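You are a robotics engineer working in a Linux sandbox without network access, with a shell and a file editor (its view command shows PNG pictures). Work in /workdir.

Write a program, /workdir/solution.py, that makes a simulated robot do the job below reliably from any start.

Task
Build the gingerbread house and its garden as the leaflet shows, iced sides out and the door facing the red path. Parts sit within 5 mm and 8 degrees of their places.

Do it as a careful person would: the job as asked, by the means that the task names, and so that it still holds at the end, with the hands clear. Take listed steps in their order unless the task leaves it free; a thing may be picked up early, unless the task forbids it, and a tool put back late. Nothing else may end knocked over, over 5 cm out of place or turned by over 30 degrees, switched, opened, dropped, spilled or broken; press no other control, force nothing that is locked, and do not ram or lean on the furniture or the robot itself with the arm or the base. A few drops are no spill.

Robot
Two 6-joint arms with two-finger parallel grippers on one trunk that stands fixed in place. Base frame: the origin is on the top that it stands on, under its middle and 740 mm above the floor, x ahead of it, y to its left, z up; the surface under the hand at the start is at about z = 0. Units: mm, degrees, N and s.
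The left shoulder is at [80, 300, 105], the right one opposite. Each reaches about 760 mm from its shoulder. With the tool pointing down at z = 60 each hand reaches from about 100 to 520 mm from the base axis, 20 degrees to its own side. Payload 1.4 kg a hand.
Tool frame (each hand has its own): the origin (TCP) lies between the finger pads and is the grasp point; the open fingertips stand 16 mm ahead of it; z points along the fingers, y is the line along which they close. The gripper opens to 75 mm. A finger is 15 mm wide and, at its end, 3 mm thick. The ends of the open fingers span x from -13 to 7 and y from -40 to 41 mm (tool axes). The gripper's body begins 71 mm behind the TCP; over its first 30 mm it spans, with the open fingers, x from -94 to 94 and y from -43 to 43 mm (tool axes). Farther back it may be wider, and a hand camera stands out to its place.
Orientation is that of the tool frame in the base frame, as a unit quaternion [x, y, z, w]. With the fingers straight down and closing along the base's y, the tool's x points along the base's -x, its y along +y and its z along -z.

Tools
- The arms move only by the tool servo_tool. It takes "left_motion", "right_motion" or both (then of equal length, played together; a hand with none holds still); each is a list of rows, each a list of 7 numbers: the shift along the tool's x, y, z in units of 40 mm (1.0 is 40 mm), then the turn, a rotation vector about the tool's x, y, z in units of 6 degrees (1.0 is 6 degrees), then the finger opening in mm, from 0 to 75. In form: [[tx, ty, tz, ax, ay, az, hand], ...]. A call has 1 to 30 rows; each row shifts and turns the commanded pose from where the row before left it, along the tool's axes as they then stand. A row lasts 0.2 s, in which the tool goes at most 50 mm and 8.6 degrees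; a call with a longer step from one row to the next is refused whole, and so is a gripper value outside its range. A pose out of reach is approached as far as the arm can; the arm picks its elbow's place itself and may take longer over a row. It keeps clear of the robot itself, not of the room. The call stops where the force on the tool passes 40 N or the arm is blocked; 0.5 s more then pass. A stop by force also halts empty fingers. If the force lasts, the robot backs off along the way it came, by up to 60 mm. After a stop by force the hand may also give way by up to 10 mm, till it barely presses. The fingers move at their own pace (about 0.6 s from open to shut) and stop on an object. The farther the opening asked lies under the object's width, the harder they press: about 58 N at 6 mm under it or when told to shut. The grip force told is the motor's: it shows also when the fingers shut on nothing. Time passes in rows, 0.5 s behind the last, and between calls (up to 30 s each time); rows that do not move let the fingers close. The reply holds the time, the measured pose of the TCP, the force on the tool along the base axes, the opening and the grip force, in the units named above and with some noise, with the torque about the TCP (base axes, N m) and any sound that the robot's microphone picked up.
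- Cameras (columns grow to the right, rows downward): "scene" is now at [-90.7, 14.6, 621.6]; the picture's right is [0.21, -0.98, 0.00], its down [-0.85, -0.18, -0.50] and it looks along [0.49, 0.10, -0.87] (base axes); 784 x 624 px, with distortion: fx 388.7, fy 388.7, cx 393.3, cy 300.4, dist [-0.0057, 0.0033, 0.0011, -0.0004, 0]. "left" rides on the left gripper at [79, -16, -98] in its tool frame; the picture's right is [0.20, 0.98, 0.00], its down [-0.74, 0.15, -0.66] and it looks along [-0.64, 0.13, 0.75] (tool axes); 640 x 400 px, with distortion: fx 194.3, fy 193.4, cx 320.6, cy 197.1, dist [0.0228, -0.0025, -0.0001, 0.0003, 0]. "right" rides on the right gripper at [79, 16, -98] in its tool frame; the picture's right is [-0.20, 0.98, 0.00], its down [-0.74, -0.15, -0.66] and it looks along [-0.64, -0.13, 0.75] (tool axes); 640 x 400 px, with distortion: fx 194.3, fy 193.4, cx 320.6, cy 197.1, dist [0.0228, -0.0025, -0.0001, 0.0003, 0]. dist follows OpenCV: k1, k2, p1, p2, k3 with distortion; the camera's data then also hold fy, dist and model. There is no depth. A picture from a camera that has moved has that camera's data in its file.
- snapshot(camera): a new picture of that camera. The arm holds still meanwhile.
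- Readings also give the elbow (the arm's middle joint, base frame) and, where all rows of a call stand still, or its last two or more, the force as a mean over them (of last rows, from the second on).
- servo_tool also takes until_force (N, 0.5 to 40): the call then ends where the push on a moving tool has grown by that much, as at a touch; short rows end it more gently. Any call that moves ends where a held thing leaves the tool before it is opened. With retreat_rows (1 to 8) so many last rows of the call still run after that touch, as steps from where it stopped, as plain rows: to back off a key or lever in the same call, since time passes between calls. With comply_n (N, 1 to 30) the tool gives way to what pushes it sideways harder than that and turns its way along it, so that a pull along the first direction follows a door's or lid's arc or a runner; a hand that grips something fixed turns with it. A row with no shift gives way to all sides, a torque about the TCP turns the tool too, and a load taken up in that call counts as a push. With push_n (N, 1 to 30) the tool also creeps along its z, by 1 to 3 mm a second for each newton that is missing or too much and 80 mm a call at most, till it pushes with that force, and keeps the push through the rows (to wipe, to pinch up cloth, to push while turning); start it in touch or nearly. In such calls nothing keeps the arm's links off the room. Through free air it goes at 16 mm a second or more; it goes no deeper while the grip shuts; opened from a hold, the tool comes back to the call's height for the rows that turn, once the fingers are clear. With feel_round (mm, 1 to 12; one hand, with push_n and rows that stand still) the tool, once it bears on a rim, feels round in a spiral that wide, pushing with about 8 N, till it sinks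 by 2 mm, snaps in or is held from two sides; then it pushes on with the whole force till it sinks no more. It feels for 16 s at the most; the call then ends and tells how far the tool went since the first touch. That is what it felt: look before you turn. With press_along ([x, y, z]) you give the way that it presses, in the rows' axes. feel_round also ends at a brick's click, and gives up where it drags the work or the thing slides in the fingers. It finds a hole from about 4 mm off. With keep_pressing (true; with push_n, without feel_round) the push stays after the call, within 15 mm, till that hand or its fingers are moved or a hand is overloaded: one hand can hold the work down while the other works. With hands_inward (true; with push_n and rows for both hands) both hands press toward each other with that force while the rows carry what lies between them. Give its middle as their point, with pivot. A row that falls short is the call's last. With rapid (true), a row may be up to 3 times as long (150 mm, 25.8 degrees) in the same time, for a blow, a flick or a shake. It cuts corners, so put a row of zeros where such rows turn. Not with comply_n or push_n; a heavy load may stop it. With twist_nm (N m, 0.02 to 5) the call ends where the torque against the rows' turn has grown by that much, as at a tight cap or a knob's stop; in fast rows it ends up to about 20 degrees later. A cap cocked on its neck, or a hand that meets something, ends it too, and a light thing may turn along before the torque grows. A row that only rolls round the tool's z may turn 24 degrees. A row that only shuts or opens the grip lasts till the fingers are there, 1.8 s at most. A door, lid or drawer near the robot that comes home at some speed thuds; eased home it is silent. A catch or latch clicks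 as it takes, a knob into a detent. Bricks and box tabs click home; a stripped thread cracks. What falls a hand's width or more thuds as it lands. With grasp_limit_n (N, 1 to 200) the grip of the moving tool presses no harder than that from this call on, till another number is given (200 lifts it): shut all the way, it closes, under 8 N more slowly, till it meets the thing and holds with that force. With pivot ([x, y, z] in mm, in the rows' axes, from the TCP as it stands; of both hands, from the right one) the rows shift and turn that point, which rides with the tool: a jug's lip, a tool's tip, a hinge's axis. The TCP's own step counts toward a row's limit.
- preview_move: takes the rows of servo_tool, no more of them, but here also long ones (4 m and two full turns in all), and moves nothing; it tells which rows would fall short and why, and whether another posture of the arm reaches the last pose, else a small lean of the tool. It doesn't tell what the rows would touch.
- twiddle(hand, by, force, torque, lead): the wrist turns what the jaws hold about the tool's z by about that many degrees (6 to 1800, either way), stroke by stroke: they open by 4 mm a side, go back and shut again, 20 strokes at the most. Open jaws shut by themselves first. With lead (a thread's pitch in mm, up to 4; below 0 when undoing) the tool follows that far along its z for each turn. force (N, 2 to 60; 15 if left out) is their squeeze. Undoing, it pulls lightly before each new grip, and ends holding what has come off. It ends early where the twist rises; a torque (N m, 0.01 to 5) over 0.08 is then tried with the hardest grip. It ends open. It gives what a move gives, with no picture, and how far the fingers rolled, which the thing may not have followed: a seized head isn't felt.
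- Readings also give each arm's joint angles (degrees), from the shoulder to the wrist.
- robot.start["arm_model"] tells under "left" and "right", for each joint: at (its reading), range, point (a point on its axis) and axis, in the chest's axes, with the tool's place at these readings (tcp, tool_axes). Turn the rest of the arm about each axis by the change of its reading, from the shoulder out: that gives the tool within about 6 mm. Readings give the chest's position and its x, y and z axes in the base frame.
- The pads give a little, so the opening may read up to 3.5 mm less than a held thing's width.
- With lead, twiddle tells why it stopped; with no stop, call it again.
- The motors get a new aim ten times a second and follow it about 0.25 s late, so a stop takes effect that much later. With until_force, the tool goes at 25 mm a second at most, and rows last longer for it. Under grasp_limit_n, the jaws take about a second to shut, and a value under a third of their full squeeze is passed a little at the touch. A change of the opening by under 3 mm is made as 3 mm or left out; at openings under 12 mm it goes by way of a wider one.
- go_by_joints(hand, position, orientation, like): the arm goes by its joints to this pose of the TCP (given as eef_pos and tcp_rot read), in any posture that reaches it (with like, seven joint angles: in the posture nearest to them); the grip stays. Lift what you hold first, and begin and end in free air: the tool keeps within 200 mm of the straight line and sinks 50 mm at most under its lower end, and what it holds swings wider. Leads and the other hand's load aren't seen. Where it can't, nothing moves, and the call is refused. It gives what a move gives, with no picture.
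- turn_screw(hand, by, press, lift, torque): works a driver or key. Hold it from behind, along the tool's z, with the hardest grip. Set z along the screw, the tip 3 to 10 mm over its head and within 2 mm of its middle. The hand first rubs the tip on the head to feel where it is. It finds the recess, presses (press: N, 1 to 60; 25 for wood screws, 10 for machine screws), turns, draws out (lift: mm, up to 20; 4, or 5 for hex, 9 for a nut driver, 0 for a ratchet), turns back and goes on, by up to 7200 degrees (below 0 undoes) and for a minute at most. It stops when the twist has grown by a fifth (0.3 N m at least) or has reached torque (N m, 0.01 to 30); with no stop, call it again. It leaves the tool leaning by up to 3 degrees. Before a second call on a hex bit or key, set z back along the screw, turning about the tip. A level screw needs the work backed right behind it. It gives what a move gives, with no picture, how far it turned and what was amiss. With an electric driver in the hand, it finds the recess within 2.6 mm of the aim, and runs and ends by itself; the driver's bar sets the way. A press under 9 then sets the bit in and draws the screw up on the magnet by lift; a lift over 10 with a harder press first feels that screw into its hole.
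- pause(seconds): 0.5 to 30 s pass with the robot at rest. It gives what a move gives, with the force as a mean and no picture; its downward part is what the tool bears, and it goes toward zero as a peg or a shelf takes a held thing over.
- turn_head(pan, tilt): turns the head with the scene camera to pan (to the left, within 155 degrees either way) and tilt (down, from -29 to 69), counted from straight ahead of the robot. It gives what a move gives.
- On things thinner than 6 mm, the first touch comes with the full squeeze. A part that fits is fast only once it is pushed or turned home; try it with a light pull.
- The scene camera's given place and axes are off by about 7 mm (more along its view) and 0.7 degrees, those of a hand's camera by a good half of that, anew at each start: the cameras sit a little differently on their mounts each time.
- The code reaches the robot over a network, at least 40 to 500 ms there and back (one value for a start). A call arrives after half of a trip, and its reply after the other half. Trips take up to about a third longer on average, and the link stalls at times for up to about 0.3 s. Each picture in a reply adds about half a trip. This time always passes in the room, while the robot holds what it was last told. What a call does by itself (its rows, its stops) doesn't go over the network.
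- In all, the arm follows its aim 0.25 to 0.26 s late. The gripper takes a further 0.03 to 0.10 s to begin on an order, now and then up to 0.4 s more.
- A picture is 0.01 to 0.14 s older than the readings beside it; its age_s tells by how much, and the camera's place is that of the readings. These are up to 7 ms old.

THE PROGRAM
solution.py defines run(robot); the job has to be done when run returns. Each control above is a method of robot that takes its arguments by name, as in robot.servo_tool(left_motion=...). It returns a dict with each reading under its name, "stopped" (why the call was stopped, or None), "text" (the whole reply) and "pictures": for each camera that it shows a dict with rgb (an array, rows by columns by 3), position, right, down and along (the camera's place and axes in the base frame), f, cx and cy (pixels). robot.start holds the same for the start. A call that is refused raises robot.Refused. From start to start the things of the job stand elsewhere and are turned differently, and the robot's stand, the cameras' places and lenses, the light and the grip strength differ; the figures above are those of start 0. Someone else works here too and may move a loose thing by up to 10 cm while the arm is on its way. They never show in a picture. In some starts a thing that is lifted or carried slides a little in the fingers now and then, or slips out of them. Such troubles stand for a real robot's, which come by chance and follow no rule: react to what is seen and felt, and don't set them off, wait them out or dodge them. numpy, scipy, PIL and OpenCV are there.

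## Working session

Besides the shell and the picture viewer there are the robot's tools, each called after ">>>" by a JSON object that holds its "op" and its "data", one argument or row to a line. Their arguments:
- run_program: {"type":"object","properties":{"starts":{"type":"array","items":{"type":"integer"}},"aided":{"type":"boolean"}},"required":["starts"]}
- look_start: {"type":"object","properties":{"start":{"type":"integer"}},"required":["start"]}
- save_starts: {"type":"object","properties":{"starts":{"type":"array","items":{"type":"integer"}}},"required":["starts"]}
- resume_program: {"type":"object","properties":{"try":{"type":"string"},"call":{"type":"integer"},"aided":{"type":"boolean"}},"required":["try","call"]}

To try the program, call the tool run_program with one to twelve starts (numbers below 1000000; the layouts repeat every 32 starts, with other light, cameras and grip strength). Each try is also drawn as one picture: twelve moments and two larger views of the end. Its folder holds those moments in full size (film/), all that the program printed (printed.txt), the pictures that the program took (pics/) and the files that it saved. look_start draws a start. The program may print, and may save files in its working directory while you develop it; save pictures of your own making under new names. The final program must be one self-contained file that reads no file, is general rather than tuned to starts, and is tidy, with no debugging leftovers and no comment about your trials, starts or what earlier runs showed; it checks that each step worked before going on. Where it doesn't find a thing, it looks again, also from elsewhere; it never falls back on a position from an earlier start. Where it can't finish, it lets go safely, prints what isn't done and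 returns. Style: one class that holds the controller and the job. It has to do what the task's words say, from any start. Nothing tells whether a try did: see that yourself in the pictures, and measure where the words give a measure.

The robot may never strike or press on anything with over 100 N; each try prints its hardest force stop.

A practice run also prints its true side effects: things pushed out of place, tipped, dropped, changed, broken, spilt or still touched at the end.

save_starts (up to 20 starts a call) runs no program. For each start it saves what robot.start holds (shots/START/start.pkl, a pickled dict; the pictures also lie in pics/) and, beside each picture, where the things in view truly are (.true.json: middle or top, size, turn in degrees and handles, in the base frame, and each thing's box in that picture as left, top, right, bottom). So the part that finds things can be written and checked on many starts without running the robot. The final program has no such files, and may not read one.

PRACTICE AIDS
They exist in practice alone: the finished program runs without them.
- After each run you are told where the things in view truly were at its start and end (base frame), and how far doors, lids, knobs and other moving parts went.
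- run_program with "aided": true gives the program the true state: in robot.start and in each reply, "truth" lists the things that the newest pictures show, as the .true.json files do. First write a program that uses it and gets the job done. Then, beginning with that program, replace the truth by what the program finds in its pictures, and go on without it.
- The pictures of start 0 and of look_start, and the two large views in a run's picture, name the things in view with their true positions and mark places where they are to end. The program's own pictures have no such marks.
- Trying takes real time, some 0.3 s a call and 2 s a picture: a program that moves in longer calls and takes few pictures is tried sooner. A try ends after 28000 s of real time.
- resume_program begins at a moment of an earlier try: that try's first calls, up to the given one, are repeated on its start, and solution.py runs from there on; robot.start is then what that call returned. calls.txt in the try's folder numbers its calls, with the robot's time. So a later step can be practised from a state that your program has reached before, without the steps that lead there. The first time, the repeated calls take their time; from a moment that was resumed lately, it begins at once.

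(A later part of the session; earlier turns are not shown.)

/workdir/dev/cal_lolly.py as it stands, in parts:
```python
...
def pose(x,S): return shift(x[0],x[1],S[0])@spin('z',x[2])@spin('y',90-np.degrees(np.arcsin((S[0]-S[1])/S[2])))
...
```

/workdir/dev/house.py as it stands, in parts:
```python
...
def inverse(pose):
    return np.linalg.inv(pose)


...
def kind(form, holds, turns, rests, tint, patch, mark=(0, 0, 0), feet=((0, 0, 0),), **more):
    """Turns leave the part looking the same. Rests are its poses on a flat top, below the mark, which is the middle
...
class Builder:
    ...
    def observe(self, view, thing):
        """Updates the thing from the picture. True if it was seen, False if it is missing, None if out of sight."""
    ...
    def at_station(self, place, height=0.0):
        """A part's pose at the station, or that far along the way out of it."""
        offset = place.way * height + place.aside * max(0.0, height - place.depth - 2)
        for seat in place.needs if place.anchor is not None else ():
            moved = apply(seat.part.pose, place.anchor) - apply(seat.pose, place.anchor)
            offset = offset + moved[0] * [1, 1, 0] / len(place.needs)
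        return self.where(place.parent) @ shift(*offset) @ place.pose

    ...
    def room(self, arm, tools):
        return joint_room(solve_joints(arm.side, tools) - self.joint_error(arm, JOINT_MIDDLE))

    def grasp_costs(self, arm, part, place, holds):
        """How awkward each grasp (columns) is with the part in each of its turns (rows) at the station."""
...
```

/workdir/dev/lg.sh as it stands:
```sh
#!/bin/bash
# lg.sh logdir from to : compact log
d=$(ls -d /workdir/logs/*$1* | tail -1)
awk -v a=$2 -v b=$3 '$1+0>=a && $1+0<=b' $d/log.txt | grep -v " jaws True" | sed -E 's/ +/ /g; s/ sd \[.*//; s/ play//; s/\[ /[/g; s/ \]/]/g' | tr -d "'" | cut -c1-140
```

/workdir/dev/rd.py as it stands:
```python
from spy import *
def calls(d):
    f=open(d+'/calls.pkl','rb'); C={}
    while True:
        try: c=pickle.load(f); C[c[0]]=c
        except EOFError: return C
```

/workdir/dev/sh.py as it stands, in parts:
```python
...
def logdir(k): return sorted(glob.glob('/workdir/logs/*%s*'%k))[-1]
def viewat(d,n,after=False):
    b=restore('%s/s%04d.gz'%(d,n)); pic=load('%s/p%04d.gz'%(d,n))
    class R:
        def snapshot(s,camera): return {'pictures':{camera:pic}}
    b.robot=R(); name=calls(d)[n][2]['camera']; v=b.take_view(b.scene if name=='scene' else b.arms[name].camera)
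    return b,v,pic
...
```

```bash
cd /workdir/dev; ./lg.sh 9523 70 156 | grep -vE "see left board" | cut -c1-135 | head -70
```

```text
 71 travel reaches left 18 at [227.7 323.7 89.5] lag [-2. -0.4 -0.3] F [-1.2 -2.8 -3.5] w 74.9 
 72 see left roof True [n390 q0.79 e144 b-0,0, n389 q0.80 e147 b-0,0] d [-0.6 -0.6 -0.2 -0.4 -0.1 0.1]
72 t141 plan roof left cost 25.6 spare 16 2.6s
 74 settle travel left 25 at [224.9 268.9 70.9] lag [-0.6 -1.2 2.8] F [-0.1 0.2 -0.7] w 37.9 
 75 see left roof True [n358 q0.81 e145 b-0,1, n359 q0.81 e146 b-0,0] d [0.4 -0.9 0.1 -0.2 -0. -0.]
 76 settle glide left 13 at [226.3 269.3 41.7] lag [1. -0.3 1.2] F [-1.5 -0.3 -3.1] w 37.9 
 77 see left roof True [n302 q0.85 e135 b-0,1, n299 q0.85 e134 b-1,0] d [0.3 -0.3 0.2 -0.1 -0.1 -0.]
 78 settle glide left 9 at [225.3 269.3 42.] lag [-0.1 -0.4 1.5] F [-1.3 0.5 0.5] w 37.9 
 79 grip pick left 1 at [225.3 269.3 42.1] lag [-0. -0.4 1.6] F [-1.5 1.2 0.4] w 19.9 
 80 settle glide left 14 at [223.5 269.6 61.6] lag [-1.7 -0. 1.1] F [-1.7 -0.4 -0.8] w 19.9 
 81 see left roof True [n282 q0.84 e122 b-0,-0,1, n285 q0.85 e128 b-1,0,0] d [-0.2 0.5 0.3 0.3 0.3 -0.1]
 84 settle travel left 36 at [126.6 -53.2 47.6] lag [1.7 -0.2 0.1] F [0.4 2.2 -1.2] w 19.9 
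 85 see left roof True [n282 q0.87 e129 b-0,-0,1, n286 q0.87 e131 b-0,0,0] d [-0. 0.1 0.1 -0.1 0. -0.1]
 86 settle glide left 11 at [127.1 -53.1 33.4] lag [1.8 -0.1 1.1] F [-0.8 1.5 -1.1] w 19.9 
 87 see left roof True [n283 q0.85 e124 b-0,-0,0, n286 q0.85 e129 b-0,0,0] d [0. 0.1 0. 0. -0.1 0.]
 88 settle glide left 9 at [126.5 -53.5 33.] lag [1.2 -0.6 0.7] F [0. -2.6 -0.3] w 19.9 
 89 see left roof True [n283 q0.85 e125 b-0,-0,0, n285 q0.85 e128 b-0,0,0] d [0. 0. 0. 0. -0.1 -0.]
 90 settle glide left 9 at [125.9 -53.4 33.2] lag [0.7 -0.5 0.9] F [1.5 -1.5 -0.5] w 19.9 
 91 see left roof True [n283 q0.85 e125 b-0,0,0, n285 q0.86 e129 b-0,0,0] d [0. 0. 0. 0. -0. -0.]
 92 settle glide left 12 at [125.4 -53.9 32.7] lag [0.3 -1. 6.3] F [0.2 -0.4 2.7] w 19.9 
 93 see left roof True [n283 q0.85 e124 b-0,0,0, n285 q0.86 e129 b-0,0,0] d [0. -0. 0. -0. -0. -0.1]
 93 height [6.1 5.] of 0 [-1.6 1.2 5.5 0.6 0.2 -0.1]
 94 settle glide left 10 at [126.1 -53.5 33.] lag [1. -0.6 0.9] F [-0.2 -0.7 -0.2] w 19.9 
 95 see left roof True [n283 q0.85 e125 b-0,0,0, n284 q0.84 e124 b-0,0,0] d [0. 0.1 0.3 0.3 -0.1 -0.2]
 96 settle glide left 9 at [125.1 -53.3 32.9] lag [-0. -0.4 1.] F [-0.3 -0.2 0.4] w 19.9 
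 97 see left roof True [n284 q0.84 e124 b-0,0,0, n284 q0.85 e128 b-0,0,0] d [0. -0. 0.1 0.1 -0.1 -0.1]
 98 settle glide left 9 at [124.6 -52.8 32.8] lag [-0.5 0.2 1.] F [0. -0.6 1.4] w 19.9 
 99 see left roof True [n284 q0.84 e123 b-0,0,0, n287 q0.85 e128 b-0,0,0] d [0. -0. 0.1 0. -0. -0.1]
 100 settle glide left 12 at [125. -53. 32.] lag [-0.1 0. 6.1] F [0.1 0.8 3.] w 19.9 
 101 see left roof True [n283 q0.83 e119 b-0,0,0, n286 q0.84 e125 b-0,0,0] d [0. -0.1 0.1 -0. -0. -0.1]
 101 height [6.2 5.1] of 0 [-0.6 0. 5.6 0.5 0.2 -0.1]
 102 settle glide left 10 at [125.6 -52.9 32.4] lag [0.5 0.1 0.8] F [0. 0.3 1.1] w 19.9 
 103 settle glide left 11 at [125.3 -52. 42.7] lag [0.3 1.1 -4.5] F [0.6 1.1 -0.9] w 19.9 
103 t208 TROUBLE the roof does not go in
 104 found roof scene [275.1 635.8 12.7]
 106 settle travel left 19 at [114.7 -79.7 47.2] lag [1.1 0.4 0.6] F [-1.6 7.1 -2.9] w 19.9 
 107 see left roof True [n284 q0.88 e134 b-0,0,1, n287 q0.87 e133 b-0,0,0] d [0. -0.1 0.1 0.3 0.1 -0.2]
 108 settle glide left 11 at [113.1 -81.2 33.] lag [-0.3 -1. 1.4] F [-0.4 -0.3 -0.3] w 19.9 
 109 see left roof True [n284 q0.87 e133 b-0,0,0, n287 q0.87 e134 b-0,0,0] d [0. 0. 0.1 0.1 0. -0.1]
 110 settle glide left 9 at [113.3 -80.4 32.8] lag [-0.1 -0.1 1.3] F [-1.2 2.9 -1.2] w 19.9 
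 111 see left roof True [n287 q0.87 e133 b-0,0,0, n286 q0.87 e132 b-0,0,0] d [-0. 0. 0.1 0.1 0.1 -0.]
 112 settle glide left 12 at [113.1 -80.9 32.4] lag [-0.3 -0.6 6.8] F [0.2 1.7 2.6] w 19.9 
 113 see left roof True [n287 q0.86 e131 b-0,0,0, n286 q0.87 e132 b-0,0,0] d [0. -0. 0.1 0. -0.1 0.1]
 113 height [6.7 5.6] of 0 [-1.7 0.3 6.2 0.5 0.7 -0.1]
 114 settle glide left 10 at [112.5 -80.8 32.8] lag [-0.8 -0.4 1.4] F [0.4 -0.9 0.8] w 19.9 
 115 see left roof True [n287 q0.86 e131 b-0,0,0, n287 q0.87 e131 b-0,0,0] d [-0. 0. 0.4 0.2 0.2 0.1]
 116 settle glide left 9 at [113. -81. 32.6] lag [-0.4 -0.6 1.7] F [0.7 -3.5 3.1] w 19.9 
 117 see left roof True [n287 q0.86 e130 b-0,0,0, n286 q0.87 e132 b-0,0,0] d [-0. -0. 0.1 0.1 0.1 0.]
 118 settle glide left 9 at [113.7 -80.3 32.2] lag [0.3 0.1 1.2] F [0.1 2.3 -0.4] w 19.9 
 119 see left roof True [n285 q0.86 e129 b-0,0,0, n287 q0.86 e132 b-0,0,0] d [0. -0. 0.1 0. 0. 0.1]
 120 settle glide left 9 at [113.5 -80.6 32.1] lag [0.1 -0.1 1.3] F [0.7 -1.9 1.2] w 19.9 
 121 see left roof True [n289 q0.86 e130 b-0,0,0, n286 q0.87 e133 b-0,0,0] d [0. 0. 0.1 0.1 0. 0.]
 122 settle glide left 12 at [113.6 -80.7 31.4] lag [0.3 -0.2 6.5] F [0.2 2.7 3.1] w 19.9 
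 123 see left roof True [n288 q0.84 e125 b-0,0,0, n287 q0.87 e132 b-0,0,0] d [0. -0. 0.1 0. -0. 0.1]
 123 height [6.1 5.6] of 0 [-1.8 -0.6 5.8 0.3 0.6 0.1]
 124 settle glide left 10 at [113.6 -80.8 31.7] lag [0.3 -0.3 1.1] F [0.1 -2.6 1.5] w 19.9 
 125 settle glide left 11 at [114.2 -77.6 39.4] lag [0.6 2.6 -6.9] F [-0.3 1.6 -1.2] w 19.9 
125 t249 TROUBLE the roof does not go in
 128 settle travel left 19 at [98.8 -75. 44.5] lag [-0.3 -1. -1.2] F [-0.2 2. -1.2] w 19.9 
 129 see left roof True [n287 q0.86 e129 b-0,0,0, n285 q0.87 e131 b-0,0,0] d [0.1 -0.1 0.6 -0.5 -0.2 0.]
 130 settle glide left 11 at [98.6 -74.3 31.8] lag [-0.5 -0.3 1.7] F [0.7 1.2 0.1] w 19.9 
 131 see left roof True [n287 q0.85 e126 b-0,0,0, n287 q0.85 e127 b-1,0,0] d [-0. 0.1 0.1 -0. 0.1 -0.]
 132 settle glide left 12 at [98.9 -74.9 30.9] lag [-0.1 -0.9 6.9] F [0.3 -0.7 3.3] w 19.9 
 133 see left roof True [n287 q0.85 e126 b-0,0,0, n287 q0.85 e128 b-1,-0,0] d [-0. 0.1 0.1 0. 0.1 -0.1]
 133 height [6. 7.] of 0 [1. -0.7 6.5 -0.5 -0.1 -0.2]
 134 settle glide left 10 at [98.7 -74.3 31.3] lag [-0.4 -0.2 1.5] F [0.3 1. 0.1] w 19.9 
 135 see left roof True [n290 q0.85 e129 b-0,0,0, n289 q0.85 e129 b-1,-0,0] d [-0.1 0.1 0.2 -0.2 0.1 -0.2]
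 136 settle glide left 9 at [98.7 -74.5 31.3] lag [-0.4 -0.3 1.7] F [0.6 -1.2 0.4] w 19.9 
 137 see left roof True [n290 q0.85 e130 b-0,0,0, n288 q0.85 e128 b-0,-0,0] d [-0. 0. 0.1 -0.1 0.1 -0.1]
 138 settle glide left 12 at [98. -74.6 30.7] lag [-0.9 -0.3 7.] F [-0.6 3.1 1.3] w 19.9 
```

```bash
cd /workdir/dev; ./lg.sh 9456 257 600 | grep -E "MOVE|plan|PUT|TROUBLE|release orange|grip pick" | cut -c1-135; echo; ./lg.sh 9500 60 120 | grep -vE "see left board" | cut -c1-135 | head -50
```

```text
257 t597 PUT front gable > front gable [0.3 -0.2 0. -0.2 -0.1 0.2]
258 t597 MOVE orange lollipop [341.4 -277.4 12.3]
269 t620 plan orange lollipop right cost 56.2 spare 8 26.0s
 276 grip pick right 1 at [324.9 -286.1 23.3] lag [0.5 1.4 0.9] F [-0.8 -0.8 2.] w 23.1 
 288 release orange lollipop table err [-4. -0.5 0.7 0.1 0.1 0.7]
291 t696 PUT orange lollipop > table [-4. -0.5 0.7 0.1 0.1 0.7]
292 t696 MOVE orange lollipop [127.6 -53.1 13.]
301 t716 plan orange lollipop left cost 9.9 spare 16 1.3s
 311 grip pick left 1 at [141.6 -38.1 21.3] lag [0.4 0.1 1.8] F [-0.9 0.8 0.7] w 21.4 
 325 release orange lollipop table err [-1.8 1.3 -2.9 0.2 1. 0.7]
328 t781 PUT orange lollipop > table [-1.8 1.3 -2.9 0.2 1. 0.7]
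329 t781 MOVE orange lollipop [122.8 -54.9 10.3]
341 t810 plan orange lollipop left cost 9.0 spare 16 0.8s
 351 grip pick left 1 at [141.1 -41. 21.6] lag [1. -1.7 2.3] F [-2.1 2.1 -0.5] w 21.6 
 365 release orange lollipop table err [-0.2 1.7 -1.6 0. 0.4 -0.6]
368 t875 PUT orange lollipop > table [-0.2 1.7 -1.6 0. 0.4 -0.6]
369 t875 MOVE orange lollipop [121.8 -53.8 10.]
380 t900 plan orange lollipop left cost 9.1 spare 16 1.0s
 390 grip pick left 1 at [140.1 -38.8 21.] lag [0.5 -1.6 1.4] F [-0.6 1.1 0.7] w 21.4 
 404 release orange lollipop table err [-1. 1.7 -2.8 1.5 4.6 -0.5]
407 t964 PUT orange lollipop > table [-1. 1.7 -2.8 1.5 4.6 -0.5]
408 t964 MOVE orange lollipop [120.1 -53.7 11.5]
419 t989 plan orange lollipop left cost 9.0 spare 16 3.6s
 429 grip pick left 1 at [136.4 -37.3 21.1] lag [-0.2 -0.6 1.4] F [-0.1 -0.1 1.1] w 21.4 
 443 release orange lollipop table err [-1.1 0.1 -2.1 0.8 4.6 1.]
446 t1053 PUT orange lollipop > table [-1.1 0.1 -2.1 0.8 4.6 1.]
447 t1053 MOVE orange lollipop [118.6 -53.4 11.5]
458 t1078 plan orange lollipop left cost 9.1 spare 16 1.7s
 468 grip pick left 1 at [135.6 -40.2 20.9] lag [-0. -1.2 1.3] F [-0.7 0.4 0.1] w 21.4 
 482 release orange lollipop table err [-1.6 1.1 -2.5 0.5 3.9 2.]
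485 t1142 PUT orange lollipop > table [-1.6 1.1 -2.5 0.5 3.9 2.]
486 t1142 MOVE orange lollipop [115.6 -54.8 11.5]
497 t1167 plan orange lollipop left cost 9.2 spare 16 0.9s
 507 grip pick left 1 at [135.4 -40.8 21.] lag [0.4 -0.2 1.4] F [-0.9 1.1 0.9] w 21.4 
 521 release orange lollipop table err [-1.9 0.6 -2.6 0.4 0.4 0.7]
524 t1230 PUT orange lollipop > table [-1.9 0.6 -2.6 0.4 0.4 0.7]
525 t1230 MOVE orange lollipop [114.9 -56. 10.6]
536 t1258 plan orange lollipop left cost 9.3 spare 16 1.2s
 546 grip pick left 1 at [134.8 -44.5 21.7] lag [0.8 -1.8 2.3] F [-1.2 2.3 0.] w 21.4 

 61 travel park right 18 at [212.4 -487.9 223.2] lag [1.6 0.2 -3.7] F [0.4 2. -3.4] w 75.0 
 63 travel reaches left 23 at [296. 126.6 126.2] lag [0.2 0.3 3.3] F [1. -1.6 2.] w 75.0 
 64 found roof left [292.8 144.8 31.9]
 66 travel reaches left 10 at [298.1 144.3 91.9] lag [-0.6 1.4 -0.1] F [-3.8 0.4 -1.6] w 75.0 
 67 see left roof True [n335 q0.87 e156 b-0,-0, n336 q0.87 e158 b-0,-0] d [0.5 -0.2 -0.5 -0. -0.1 0.4]
 69 travel reaches left 18 at [224. 175.5 109.9] lag [0.7 -2.6 3.9] F [1.9 -1.3 1.9] w 75.0 
 70 see left roof True [n395 q0.78 e146 b-1,0, n395 q0.79 e148 b-1,0] d [-1. 1.6 -0.2 0.2 0.1 -0.4]
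70 t137 plan roof left cost 23.6 spare 16 3.6s
 72 settle travel left 20 at [293. 144. 72.1] lag [0.7 0.8 0.1] F [-0.1 0.4 -1.] w 38.1 
 73 see left roof True [n367 q0.83 e154 b-0,0, n367 q0.83 e154 b-0,0] d [-1. 1. 0.1 0.2 0.1 0.1]
 74 settle glide left 12 at [292. 144.2 45.3] lag [-0.4 0.9 0.1] F [0.1 0.6 -0.9] w 38.1 
 75 see left roof True [n324 q0.87 e149 b-0,0, n322 q0.87 e150 b-1,0] d [-0.1 0.2 0.2 0. 0. 0.]
 76 settle glide left 9 at [292.3 144.3 45.] lag [-0.1 0.8 -0.2] F [-1.6 0.6 -0.5] w 38.1 
 77 grip pick left 1 at [292.2 143.9 45.] lag [-0.2 0.5 -0.2] F [-0.3 -0.5 1.] w 20.2 
 78 settle glide left 13 at [291.6 145. 63.6] lag [-0.7 1.6 -1.6] F [0.4 0.9 -0.3] w 20.2 
 79 see left roof True [n307 q0.86 e140 b-1,-0,-0, n307 q0.87 e143 b-1,-0,-0] d [0.4 -0.7 0.1 -0.4 -0.2 0.1]
 82 settle travel left 31 at [134.6 79.9 46.3] lag [0.2 -0.1 0.5] F [-1.2 3. -2.8] w 20.2 
 83 see left roof True [n307 q0.88 e145 b-1,-0,-0, n303 q0.88 e142 b-0,-0,-0] d [0.1 -0.1 -0. 0. -0. -0.]
 84 settle glide left 11 at [134.7 78.2 33.8] lag [0.3 -2.1 3.] F [0.9 0.3 1.8] w 20.4 
 85 see left roof True [n310 q0.65 e76 b-1,-2,-1, n316 q0.86 e144 b-1,-0,-1] d [0.1 -0.7 0.2 -4.2 0.2 -0.9]
 86 settle glide left 11 at [134.3 76.8 33.1] lag [-0.1 -2.7 2.4] F [-0.2 -1.7 1.] w 20.7 
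 87 see left roof True [n315 q0.38 e-7 b-1,-1,-0, n317 q0.84 e136 b-1,-0,-2] d [0.2 -0.7 -0.1 -3.8 -0.2 -4.3]
 88 settle glide left 12 at [134.4 76.7 33.4] lag [0. -2.1 2.6] F [0.6 1.1 3.2] w 20.7 
 89 see left roof True [n320 q0.30 e-33 b-0,-0,-0, n315 q0.83 e132 b-0,-0,-1] d [0.2 -0.6 -1.4 -3.7 -0.8 -6.1]
 90 settle glide left 13 at [133.3 77.9 34.1] lag [-1.4 -0. 2.] F [0.2 -1.3 1.3] w 21.1 
 91 settle glide left 12 at [132.6 78.6 34.] lag [0. 0. 0.] F [-0.5 -0.9 0.4] w 21.1 stopped in row 10 (left hand): the force on the to
 92 settle glide left 18 at [135.4 80. 43.] lag [1.1 -0.1 -2.7] F [-0.3 -0.6 -0.8] w 19.6 
92 t192 TROUBLE the left arm stopped: stopped in row 10 (left hand): the force on the tool passed its limit at 40 N (the readings are f
 95 settle travel left 15 at [130.7 78.1 47.9] lag [0.4 -1.5 0.8] F [-0.3 -1.1 -1.1] w 19.6 
 96 see left roof True [n301 q0.22 e-55 b-1,-0,-0, n306 q0.87 e139 b-0,0,1] d [0.9 -0.1 -0.7 4.9 -3.5 -3.8]
 97 settle glide left 12 at [129.9 79.9 35.2] lag [-0.5 -1.7 2.2] F [-0.2 1.4 0.7] w 19.7 
 98 see left roof True [n302 q0.71 e93 b-0,-1,-0, n302 q0.86 e138 b-0,-0,0] d [0.3 -0.4 0.8 -3. -1.1 -0.2]
 99 settle glide left 10 at [130.2 78.9 34.6] lag [-0.6 -1.9 2.3] F [0. 1.7 1.5] w 19.9 
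 100 see left roof True [n302 q0.72 e94 b-1,-1,-0, n307 q0.86 e139 b-0,-0,-0] d [0.2 -0.5 -0. -2.7 -1.1 -0.5]
 101 settle glide left 10 at [130.8 78.8 34.2] lag [-0.2 -1.6 1.9] F [-0.8 1.5 1.6] w 20.1 
 102 see left roof True [n303 q0.66 e77 b-1,-1,-1, n310 q0.86 e139 b-0,-0,-1] d [0.3 -0.5 0.1 -2.9 -1. -0.1]
 103 settle glide left 10 at [130.6 78.7 33.7] lag [-0.5 -1.1 1.6] F [1.2 0.9 1.] w 20.1 
 104 settle glide left 12 at [129.6 80.2 32.3] lag [-1.5 0.4 6.2] F [1.1 -1.1 5.] w 20.1 
 105 see left roof True [n307 q0.55 e43 b-1,-1,-2, n306 q0.84 e132 b-0,-0,-2] d [0.4 -0.6 0.7 -3.2 -0.9 1.2]
 105 height [2.6 9.4] of 0 [-2.4 0.7 6. -3.3 -0.1 1.3]
 106 settle glide left 10 at [131.3 79. 32.9] lag [0.2 -0.2 1.5] F [1.3 -0.2 1.6] w 20.2 
 107 see left roof True [n303 q0.80 e116 b-0,-1,-2, n301 q0.83 e125 b-0,-0,-2] d [0.2 -0.4 -0.9 -2.7 -0.8 -1.]
 108 settle glide left 10 at [130.5 79.5 32.3] lag [-0.7 0.8 0.1] F [1.3 -1.9 2.] w 19.6 
 109 see left roof True [n295 q0.41 e2 b-1,-0,0, n300 q0.84 e129 b-0,0,-0] d [1. -0.1 -0.3 0.3 -5.3 -2.]
 110 settle glide left 12 at [132.7 80.6 29.6] lag [0.4 1.6 -2.8] F [-1.5 0.9 0.] w 19.4 
 111 see left roof True [n298 q0.81 e120 b0,-0,1, n297 q0.84 e129 b-0,0,0] d [0.2 -0. 0.3 -0.1 -0.8 -0.1]
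 112 settle glide left 9 at [133.2 80.3 29.5] lag [0.9 1.2 -2.6] F [-1.2 1.4 0.1] w 19.4 
 113 see left roof True [n295 q0.83 e125 b0,0,0, n298 q0.84 e130 b-0,0,0] d [0. -0. 0.2 0.1 -0.3 0.]
 114 settle glide left 9 at [133.2 79.5 29.6] lag [0.8 0.4 -2.3] F [0.2 0.8 -0.8] w 19.4 
 115 settle glide left 11 at [131.5 79.7 28.] lag [-0.9 0.7 2.1] F [-1. 1.1 1.2] w 19.4 
```

```bash
cd /workdir/dev; cat ../src/1_geometry.py | sed -n 60,242p; python sh.py 9500 83 89 s=1 crop=0,0,640,400 fit=0
```

```text
    return matrix


def length(vectors):
    return np.linalg.norm(vectors, axis=-1)


def unit(vectors):
    return vectors / (length(vectors)[..., None] + 1e-12)


def dot(a, b):
    return (a * b).sum(-1)


def spread(mm, degrees):
    """The covariance of a twist with these standard deviations."""
    return np.diag(np.r_[np.broadcast_to(mm, 3), np.broadcast_to(degrees, 3) * DEGREE] ** 2)


def turned(covariance, pose):
    """A twist's covariance in the axes of a frame that has this pose."""
    mapping = adjoint(inverse(pose))
    return mapping @ covariance @ mapping.T


def mismatch(a, b):
    """Distance and angle between two poses."""
    twist = to_twist(inverse(a) @ b)
    return length(twist[:3]), length(twist[3:]) / DEGREE


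def aligned(vector):
    """The least rotation that takes z to the vector."""
    axis = np.cross(UP, vector)
    angle = np.arctan2(length(axis), vector[2])
    return from_twist(np.r_[0, 0, 0, unit(axis + [1e-9, 0, 0]) * angle])


# ---------------------------------------------------------------- the arms

SIDES = {"left": 1, "right": -1}
UPPER_ARM, FOREARM, ELBOW_BEND, WRIST, TOOL_OFFSET, TOOL_LENGTH = 264.0, 252.3, 13.77, 74.0, 44.06, 166.3
JOINT_LOW = np.array([-148.0, -88, 2, -88, -88, -118])
JOINT_HIGH = np.array([148.0, 118, 175, 88, 88, 118])
JOINT_REACH = np.array([7.5, 8, 6.5, 4.5, 3.5, 2.2])  # about how far a degree moves the hand
JOINT_AXES = (2, 1, 1, 1, 0, 2)
CAMERA_MOUNTS = {"left": from_twist(np.r_[78.0, -16.7, -98.1, np.radians([-34.35, -27.97, 74.73])]),
                 "right": from_twist(np.r_[78.0, 16.7, -98.1, np.radians([-29.47, -36.26, 96.87])])}
POINT_DOWN = spin("y", 180)


def link_frames(side, joints):
    """The frames of the six links and of the tool."""
    pan, shoulder, elbow, pitch, yaw, roll = np.moveaxis(joints, -1, 0)
    steps = (shift(60, 300 * side, 105) @ spin("z", pan), shift(20, 0, 0) @ spin("y", shoulder),
             shift(0, 0, UPPER_ARM) @ spin("y", elbow - ELBOW_BEND),
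             shift(0, 0, FOREARM) @ spin("y", pitch + ELBOW_BEND),
             shift(0, 0, WRIST) @ spin("x", yaw), spin("z", roll), shift(TOOL_OFFSET, 0, TOOL_LENGTH))
    return list(itertools.accumulate(steps, np.matmul))


def tool_pose(side, joints):
    return link_frames(side, joints)[-1]


def solve_joints(side, pose):
    """Joint angles for tool poses; out of reach the elbow comes out straighter than it can be."""
    wrist = pose[..., :3, :] @ [-TOOL_OFFSET, 0, -TOOL_LENGTH, 1] - [60, 300 * side, 105]
    pan = np.degrees(np.arctan2(wrist[..., 1], wrist[..., 0]))
    hand = spin("z", -pan) @ pose
    lean = np.degrees(np.arctan2(hand[..., 0, 2], hand[..., 2, 2])) % 360
    yaw = -np.degrees(np.arcsin(np.clip(hand[..., 1, 2], -1, 1)))
    roll = np.degrees(np.arctan2(hand[..., 1, 0], hand[..., 1, 1]))
    out = length(wrist[..., :2]) - 20 - WRIST * np.sin(lean * DEGREE)
    up = wrist[..., 2] - WRIST * np.cos(lean * DEGREE)
    cosine = (out ** 2 + up ** 2 - UPPER_ARM ** 2 - FOREARM ** 2) / (2 * UPPER_ARM * FOREARM)
    bend = np.arccos(np.clip(cosine, -1, 1))
    shoulder = np.degrees(np.arctan2(out, up) - np.arctan2(FOREARM * np.sin(bend), UPPER_ARM + FOREARM * np.cos(bend)))
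    elbow = np.degrees(bend) + ELBOW_BEND
    return np.stack([pan, shoulder, elbow, lean - shoulder - elbow, yaw, roll], -1)


def joint_room(joints):
    """Degrees to the nearest joint limit, counting a nearly straight elbow as one."""
    room = np.minimum(joints - JOINT_LOW, JOINT_HIGH - joints).min(-1)
    return np.minimum(room, joints[..., 2] - ELBOW_BEND - 12)


def joint_twists(side, joints):
    """The twist of the tool in the base frame for one degree of each joint (6 x 6)."""
    frames = link_frames(side, joints)
    axes = np.array([frame[:3, k] for frame, k in zip(frames, JOINT_AXES)]) * DEGREE
    return np.c_[np.cross([frame[:3, 3] for frame in frames[:6]], axes), axes].T


def gravity_torques(side, joints):
    frames = link_frames(side, joints)
    masses = ((1, 1.5, (0, 0, 132)), (2, 1.0, (0, 0, 126)), (3, 0.45, (0, 0, 37)), (4, 0.4, (0, 0, 0)),
              (5, 0.7, (9, 0, 71)))
    torques = np.zeros(6)
    for link, mass, centre in masses:
        for j in range(link + 1):
            lever = (frames[link] @ np.r_[centre, 1])[:3] - frames[j][:3, 3]
            torques[j] -= 0.00981 * mass * np.cross(lever, UP) @ frames[j][:3, JOINT_AXES[j]]
    return torques


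def read_joints(hand, reply):
    """Joint angles from a reply, refined by the more finely given tool position."""
    side, given = SIDES[hand], reply[hand + "_joint angles"]
    joints = np.array([-side * given[0], given[1], given[3], given[4], -side * (given[5] - 90), -side * given[6]])
    position = tool_pose(side, joints)[:3, 3]
    slope = (adjoint(shift(*-position)) @ joint_twists(side, joints))[:3]
    return joints + slope.T @ np.linalg.solve(slope @ slope.T + 4 * np.eye(3), reply[hand + "_eef_pos"] - position)


# Cross-sections of a finger: z, rear x, inner and outer distance from the pad's plane. Its front lies at x = 6.8.
FINGER = np.array([[16, -4.6, 0, 2.5], [4, -15.9, 0, 4.85], [-10.5, -29.9, 1, 7.4], [-30, -47.3, 2.3, 15.4],
                   [-48, -81, 5.6, 23.3], [-66, -94, 5.6, 24.8]])
FINGER_FRONT = 6.8


def finger_balls():
    """Balls (x, y from the pad's plane, z, radius) that fill one finger."""
    balls = []
    for z in (14.7, 11, 6.5, 1, -5.5, -13, -22, -33, -46, -58):
        rear, outer = (np.interp(-z, -FINGER[:, 0], FINGER[:, k]) for k in (1, 3))
        radius = outer / 2
        count = int((FINGER_FRONT - rear - 2 * radius) / max(1.2 * radius, 4.5)) + 2
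        balls += [(x, radius, z, radius) for x in np.linspace(rear + radius, FINGER_FRONT - radius, count)]
    return np.array(balls)


def body_balls(side):
    """Balls (x, y, z, radius) that fill the gripper's housing, its motor and its camera."""
    balls = [(x, y, -78, 7) for x in np.linspace(-87, 4, 9) for y in np.linspace(-36, 36, 7)]
    balls += [(x, y, -65, 7) for x in np.linspace(-87, 4, 9) for y in (-29, 29)]
    balls += [(3, y, -65, 7) for y in np.linspace(-20, 20, 5)]
    balls += [(x, y, -94, 12) for x in (-80, -4) for y in (-24, -8, 8, 24)]
    balls += [(-TOOL_OFFSET, 0, z, 34) for z in (-105, -125, -145, -166)]
    balls += [(x, -16 * side, -114, 14) for x in (5, 25, 45, 65)]
    balls += [(86, -16 * side + y, -107, 19) for y in (-6, 6)]
    return np.array(balls, float)


FINGER_BALLS = finger_balls()
BODY_BALLS = {side: body_balls(side) for side in (1, -1)}
LINK_BALLS = ((1, np.array([[0.0, 0, z, 42] for z in np.linspace(40, 230, 6)] + [[0, 0, UPPER_ARM, 55]])),
              (2, np.array([[x, 0.0, z, 42] for x, z in zip(np.linspace(-45, -5, 6), np.linspace(40, 215, 6))])),
              (3, np.array([[0.0, 0, z, 44] for z in (0, 37, 74)])))
# The room that the robot keeps for a hand when it guards against meeting itself.
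HAND_BOUNDS = np.array([[x, s * y, z, radius] for s in (1, -1) for x, y, z, radius in
                        ((-5, 28, 5, 26), (0, 42, -50, 30), (-72, 40, -64, 36), (-44, 0, -125, 42), (82, 10, -112, 26))], float)
POLE_BALLS = np.array([[-0.25 * z, 0, z, 34] for z in range(0, 330, 40)] + [[0, 0, z, 52] for z in (-8, 140, 180)])
BASE_BALLS = np.array([[x, 300 * side + y, -6.0, 12] for side in (1, -1) for x in (35, 55, 75, 88)
                       for y in range(-90, 91, 15)] + [[60, 300 * side, z, 54] for side in (1, -1) for z in (35, 90)])


def hand_balls(side, opening):
    finger = FINGER_BALLS + [0, opening / 2, 0, 0]
    return np.vstack([finger, finger * [1, -1, 1, 1], BODY_BALLS[side]])


def carried(pose, balls):
    centres = apply(pose, balls[:, :3])
    return np.concatenate([centres, np.broadcast_to(balls[:, 3:], centres.shape[:-1] + (1,))], -1)


def link_balls(side, joints):
    frames = link_frames(side, joints)
    return np.concatenate([carried(frames[link], balls) for link, balls in LINK_BALLS], -2)


def fold_gap(side, joints, balls):
    """The least gap between the arm's two long links and these balls, which ride on the tool."""
    frames, gaps = link_frames(side, joints), []
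    for link, reach, radius, near in ((1, UPPER_ARM, 40, balls), (2, FOREARM, 56, balls[balls[:, 2] > -120])):
        centres = apply(inverse(frames[link]) @ frames[-1], near[:, :3])
        gaps.append((length(centres - np.clip(centres, 0, reach) * UP) - radius - near[:, 3]).min(-1))
    return np.minimum(*gaps)
```

View /tmp/v.png

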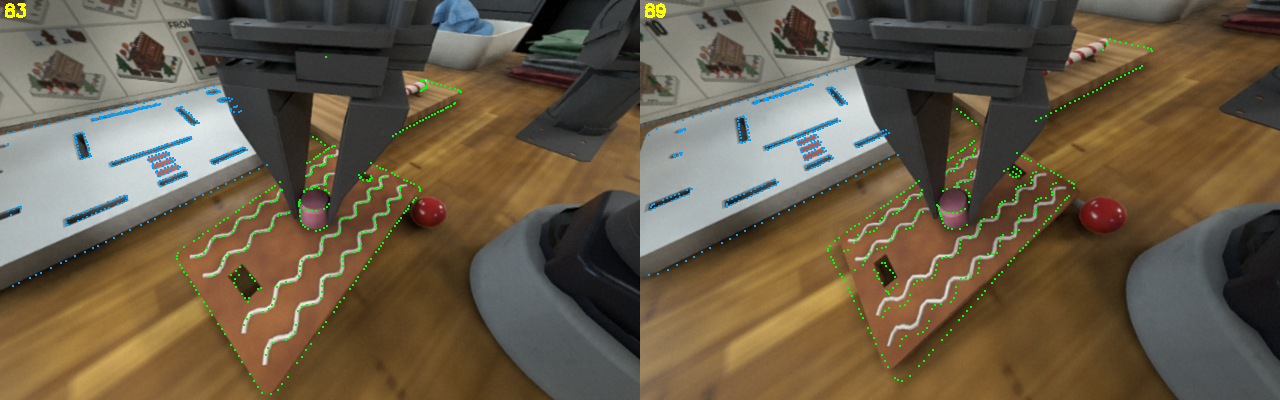

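```bash
cd /workdir/dev; python sh.py 9523 85 133 s=1 crop=0,0,640,400 fit=0; ./lg.sh 9523 0 70 | grep -E "found"; ./lg.sh 9523 136 156 | grep -E "height|at|PUT" | cut -c1-100 | tail -8; python - <<'E'
from sh import *
C=calls(logdir('9523'))
for n in (85,93,133): print([(t['name'],t['centre'],t['tilt']) for t in C[n][3]['truth'] if t['centre'][0]<250])
E
```

```text
 8 found board scene [356.2 159.9 9.]
 8 found tray scene [342. -132.2 43.]
 8 found tray scene [300.3 478.1 65.5]
 9 found roof scene [217.8 274.8 17.4]
 9 found red lollipop scene [163.9 -135.7 9.]
 9 found orange lollipop scene [315.5 -296.3 10.2]
 9 found yellow gumdrop scene [135.7 70.4 15.8]
 66 found roof left [228.1 270.7 26.9]
 147 settle glide left 10 at [191.8 197. 30.4] lag [0.8 -0.9 -0.2] F [0.6 -0.6 -0.7] w 19.9 
 149 settle glide left 9 at [190.7 198.9 30.2] lag [-0.2 1. -0.6] F [-0.3 1.2 0.8] w 19.9 
 151 settle glide left 11 at [191.5 196.9 28.3] lag [0.6 -1.1 3.2] F [-0.2 1.4 1.9] w 19.9 
 152 height [2.1 3.] of 0 [1.4 -1.1 2.5 -0.5 -0.1 -0.1]
 153 grip release left 1 at [191.5 197.6 27.9] lag [0.5 -0.4 2.9] F [-0.9 0.8 1.] w 25.9 
 154 grip release left 1 at [191.5 197.7 27.6] lag [0.6 -0.2 2.7] F [-0.6 1.7 -0.2] w 37.0 
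 155 settle glide left 12 at [191.5 198.3 54.] lag [0.6 0.3 1.4] F [-1.1 -0.3 -0.4] w 37.0 
155 t307 PUT roof > table [1.4 -1.1 2.5 -0.5 -0.1 -0.1]
[('roof panel', [117.0, -55.0, 27.0], 1), ('candy stick', [235.0, -135.0, 26.0], 0), ('red lollipop', [171.0, -137.0, 8.0], 81)]
[('roof panel', [117.0, -55.0, 13.0], 0), ('candy stick', [235.0, -135.0, 26.0], 0), ('red lollipop', [171.0, -137.0, 8.0], 81)]
[('roof panel', [90.0, -75.0, 13.0], 0), ('candy stick', [235.0, -135.0, 26.0], 0), ('red lollipop', [171.0, -137.0, 8.0], 81)]
```

View /tmp/v.png

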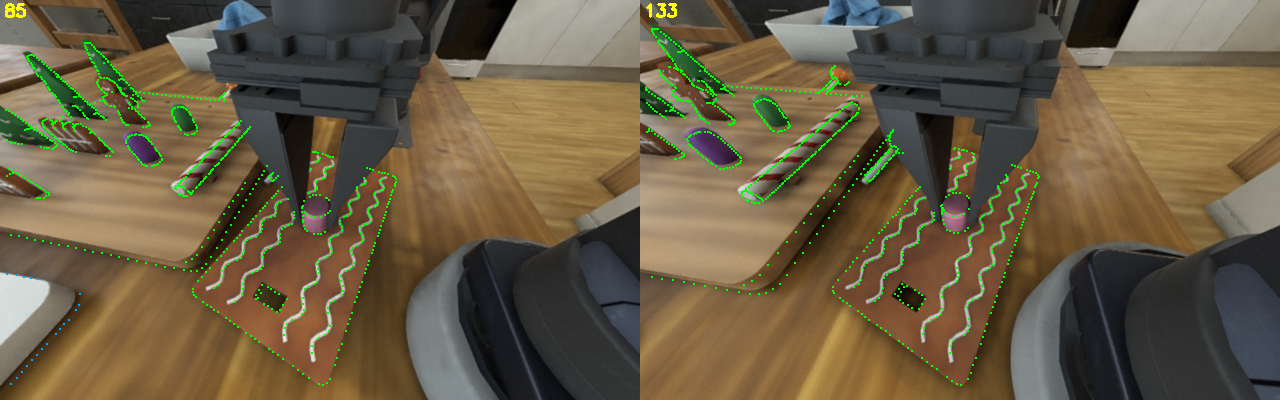

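```bash
cd /workdir/dev; ./lg.sh 9456 340 368 | cut -c1-135; python - <<'E'
from sh import *
d=logdir('9456')
for n in (353,):
    b,v,pic=viewat(d,n); a=b.arms['left']; p=a.held; b.observe(v,p)
    seat=[s for s in b.seats if s.name==p.name][0]
    hold=[Record(pose=inverse(a.jaws.pose@p.pose),width=a.width,cost=0)]
    print(b.grasp_costs(a,p,seat,hold)[:,0]); print(p.pose.round(2), p.spare, p.berth)
    tools=b.at_station(seat)@p.kind.turns@hold[0].pose
    print(tools[:,2,2],tools[:,2,1],b.room(a,tools))
E
```

```text
 340 travel reaches right 9 at [128.7 -111.1 84.8] lag [0.5 4.5 2.2] F [0.7 0.3 1.9] w 31.7 
 341 see right orange lollipop True [n101 q0.86 e44 b0,-1, n99 q0.89 e47 b0,-1] d [-1.4 -2.4 1.4 0.4 -0.4 -0.1]
341 t810 plan orange lollipop left cost 9.0 spare 16 0.8s
 343 travel park right 28 at [205.1 -489.4 231.] lag [-0.9 1.9 -1.1] F [0.7 2.7 -3.3] w 31.7 
 346 settle travel left 34 at [141.2 -36.3 51.1] lag [0. 1.6 -1.5] F [-1.1 0.7 0.3] w 40.3 
 347 see left orange lollipop True [n101 q0.85 e45 b1,-1, n107 q0.86 e49 b0,-0] d [0.1 0.4 -0.8 -0.3 -0.1 -0.5]
 348 settle glide left 13 at [141.7 -38.9 20.7] lag [0.4 -0.4 1.] F [-1.8 2.6 -0.4] w 40.3 
 349 see left orange lollipop True [n105 q0.70 e30 b1,-2, n111 q0.81 e44 b2,-2] d [-4.9 -1.5 -0.9 0.5 -0.2 3.4]
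 350 settle glide left 11 at [140.3 -41.6 21.9] lag [0.1 -2.2 2.6] F [1.7 0.5 0.5] w 40.3 
 351 grip pick left 1 at [141.1 -41. 21.6] lag [1. -1.7 2.3] F [-2.1 2.1 -0.5] w 21.6 
 352 settle glide left 14 at [141.5 -40.6 37.5] lag [0.5 -0.7 -1.8] F [0.4 1. -0.6] w 21.6 
 353 see left orange lollipop True [n99 q0.72 e30 b1,-1,0, n91 q0.81 e36 b1,-0,0] d [0.5 -0. 1.2 -0.1 -3.1 -2.6]
 355 settle travel left 10 at [140.4 -40. 41.5] lag [0.8 -0.4 0.2] F [0.9 -0.6 -0.4] w 21.6 
 356 see left orange lollipop True [n100 q0.73 e33 b1,-1,1, n96 q0.77 e35 b1,-1,0] d [0. 0. 0.1 0.1 0.6 -2.]
 357 settle glide left 11 at [140.3 -41.6 28.] lag [0.7 -1.6 1.8] F [1.7 -1.8 1.] w 21.6 
 358 see left orange lollipop True [n97 q0.75 e33 b1,-1,0, n101 q0.73 e33 b1,-1,1] d [0.1 -0. 0. 0. 0.6 -0.5]
 359 settle glide left 9 at [139.2 -39.7 26.2] lag [-0.4 0.4 0.] F [0.8 0.4 0.8] w 21.6 
 360 see left orange lollipop True [n97 q0.75 e33 b1,-1,1, n102 q0.77 e38 b1,-1,1] d [-0. 0. -0. -0. 0.1 -0.8]
 361 settle glide left 9 at [139.1 -38.9 26.5] lag [-0.6 1.4 0.3] F [-2.5 4.4 -0.4] w 21.6 
 362 see left orange lollipop True [n97 q0.73 e31 b1,-1,0, n98 q0.75 e34 b1,-1,0] d [0.1 -0. 0. -0. 0.3 -0.3]
 363 settle glide left 9 at [139.7 -39.9 27.3] lag [0.1 0.4 1.] F [-0.5 1. -1.5] w 21.6 
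 364 settle glide left 12 at [139.1 -40. 21.4] lag [-0.5 0.3 1.2] F [-1. 0.6 -0.8] w 21.2 
 365 see left orange lollipop True [n97 q0.69 e27 b2,-0,0, n100 q0.74 e34 b1,-0,0] d [0.2 -0. 0. -0.1 -0. -0.6]
 365 height [0.7] of 0 [-0.2 1.7 -1.6 0. 0.4 -0.6]
 365 release orange lollipop table err [-0.2 1.7 -1.6 0. 0.4 -0.6]
 366 grip release left 1 at [137.3 -39. 21.9] lag [-2.3 1.4 1.7] F [0.3 0.3 -0.7] w 29.2 
 367 grip release left 1 at [134.6 -35.8 22.7] lag [-5.1 4.6 2.4] F [0.4 1.5 1.7] w 39.9 
 368 settle glide left 13 at [139.8 -40.3 52.3] lag [0.1 -0. 0.1] F [1.5 -1.1 -0.1] w 40.1 
368 t875 PUT orange lollipop > table [-0.2 1.7 -1.6 0. 0.4 -0.6]
[inf inf inf inf inf inf inf inf inf inf inf inf inf inf inf inf inf inf inf inf inf inf inf inf]
[[ 0.5  0.  -0.9 -2.9]
 [ 0.1 -1.  -0.   0. ]
 [-0.9 -0.  -0.5  8.2]
 [ 0.   0.   0.   1. ]] 16.0 0.0
[-0.5 -0.5 -0.5 -0.5 -0.5 -0.5 -0.5 -0.5 -0.5 -0.5 -0.5 -0.5 -0.5 -0.5 -0.5 -0.5 -0.5 -0.5 -0.5 -0.5 -0.5 -0.5 -0.5 -0.5] [-0. -0. -0. -0. -0. -0. -0. -0. -0. -0. -0. -0. -0. -0. -0. -0. -0. -0. -0. -0. -0. -0. -0. -0.] [-62.3 -60.4 -51.9 -45.6 -37.6 -26.5  -9.6  16.5  25.1  29.8  20.7  16.   15.3  18.6  26.1  31.6  27.4   1.6 -17.9 -30.5 -39.4 -46.1 -53.7 -61.3]
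```

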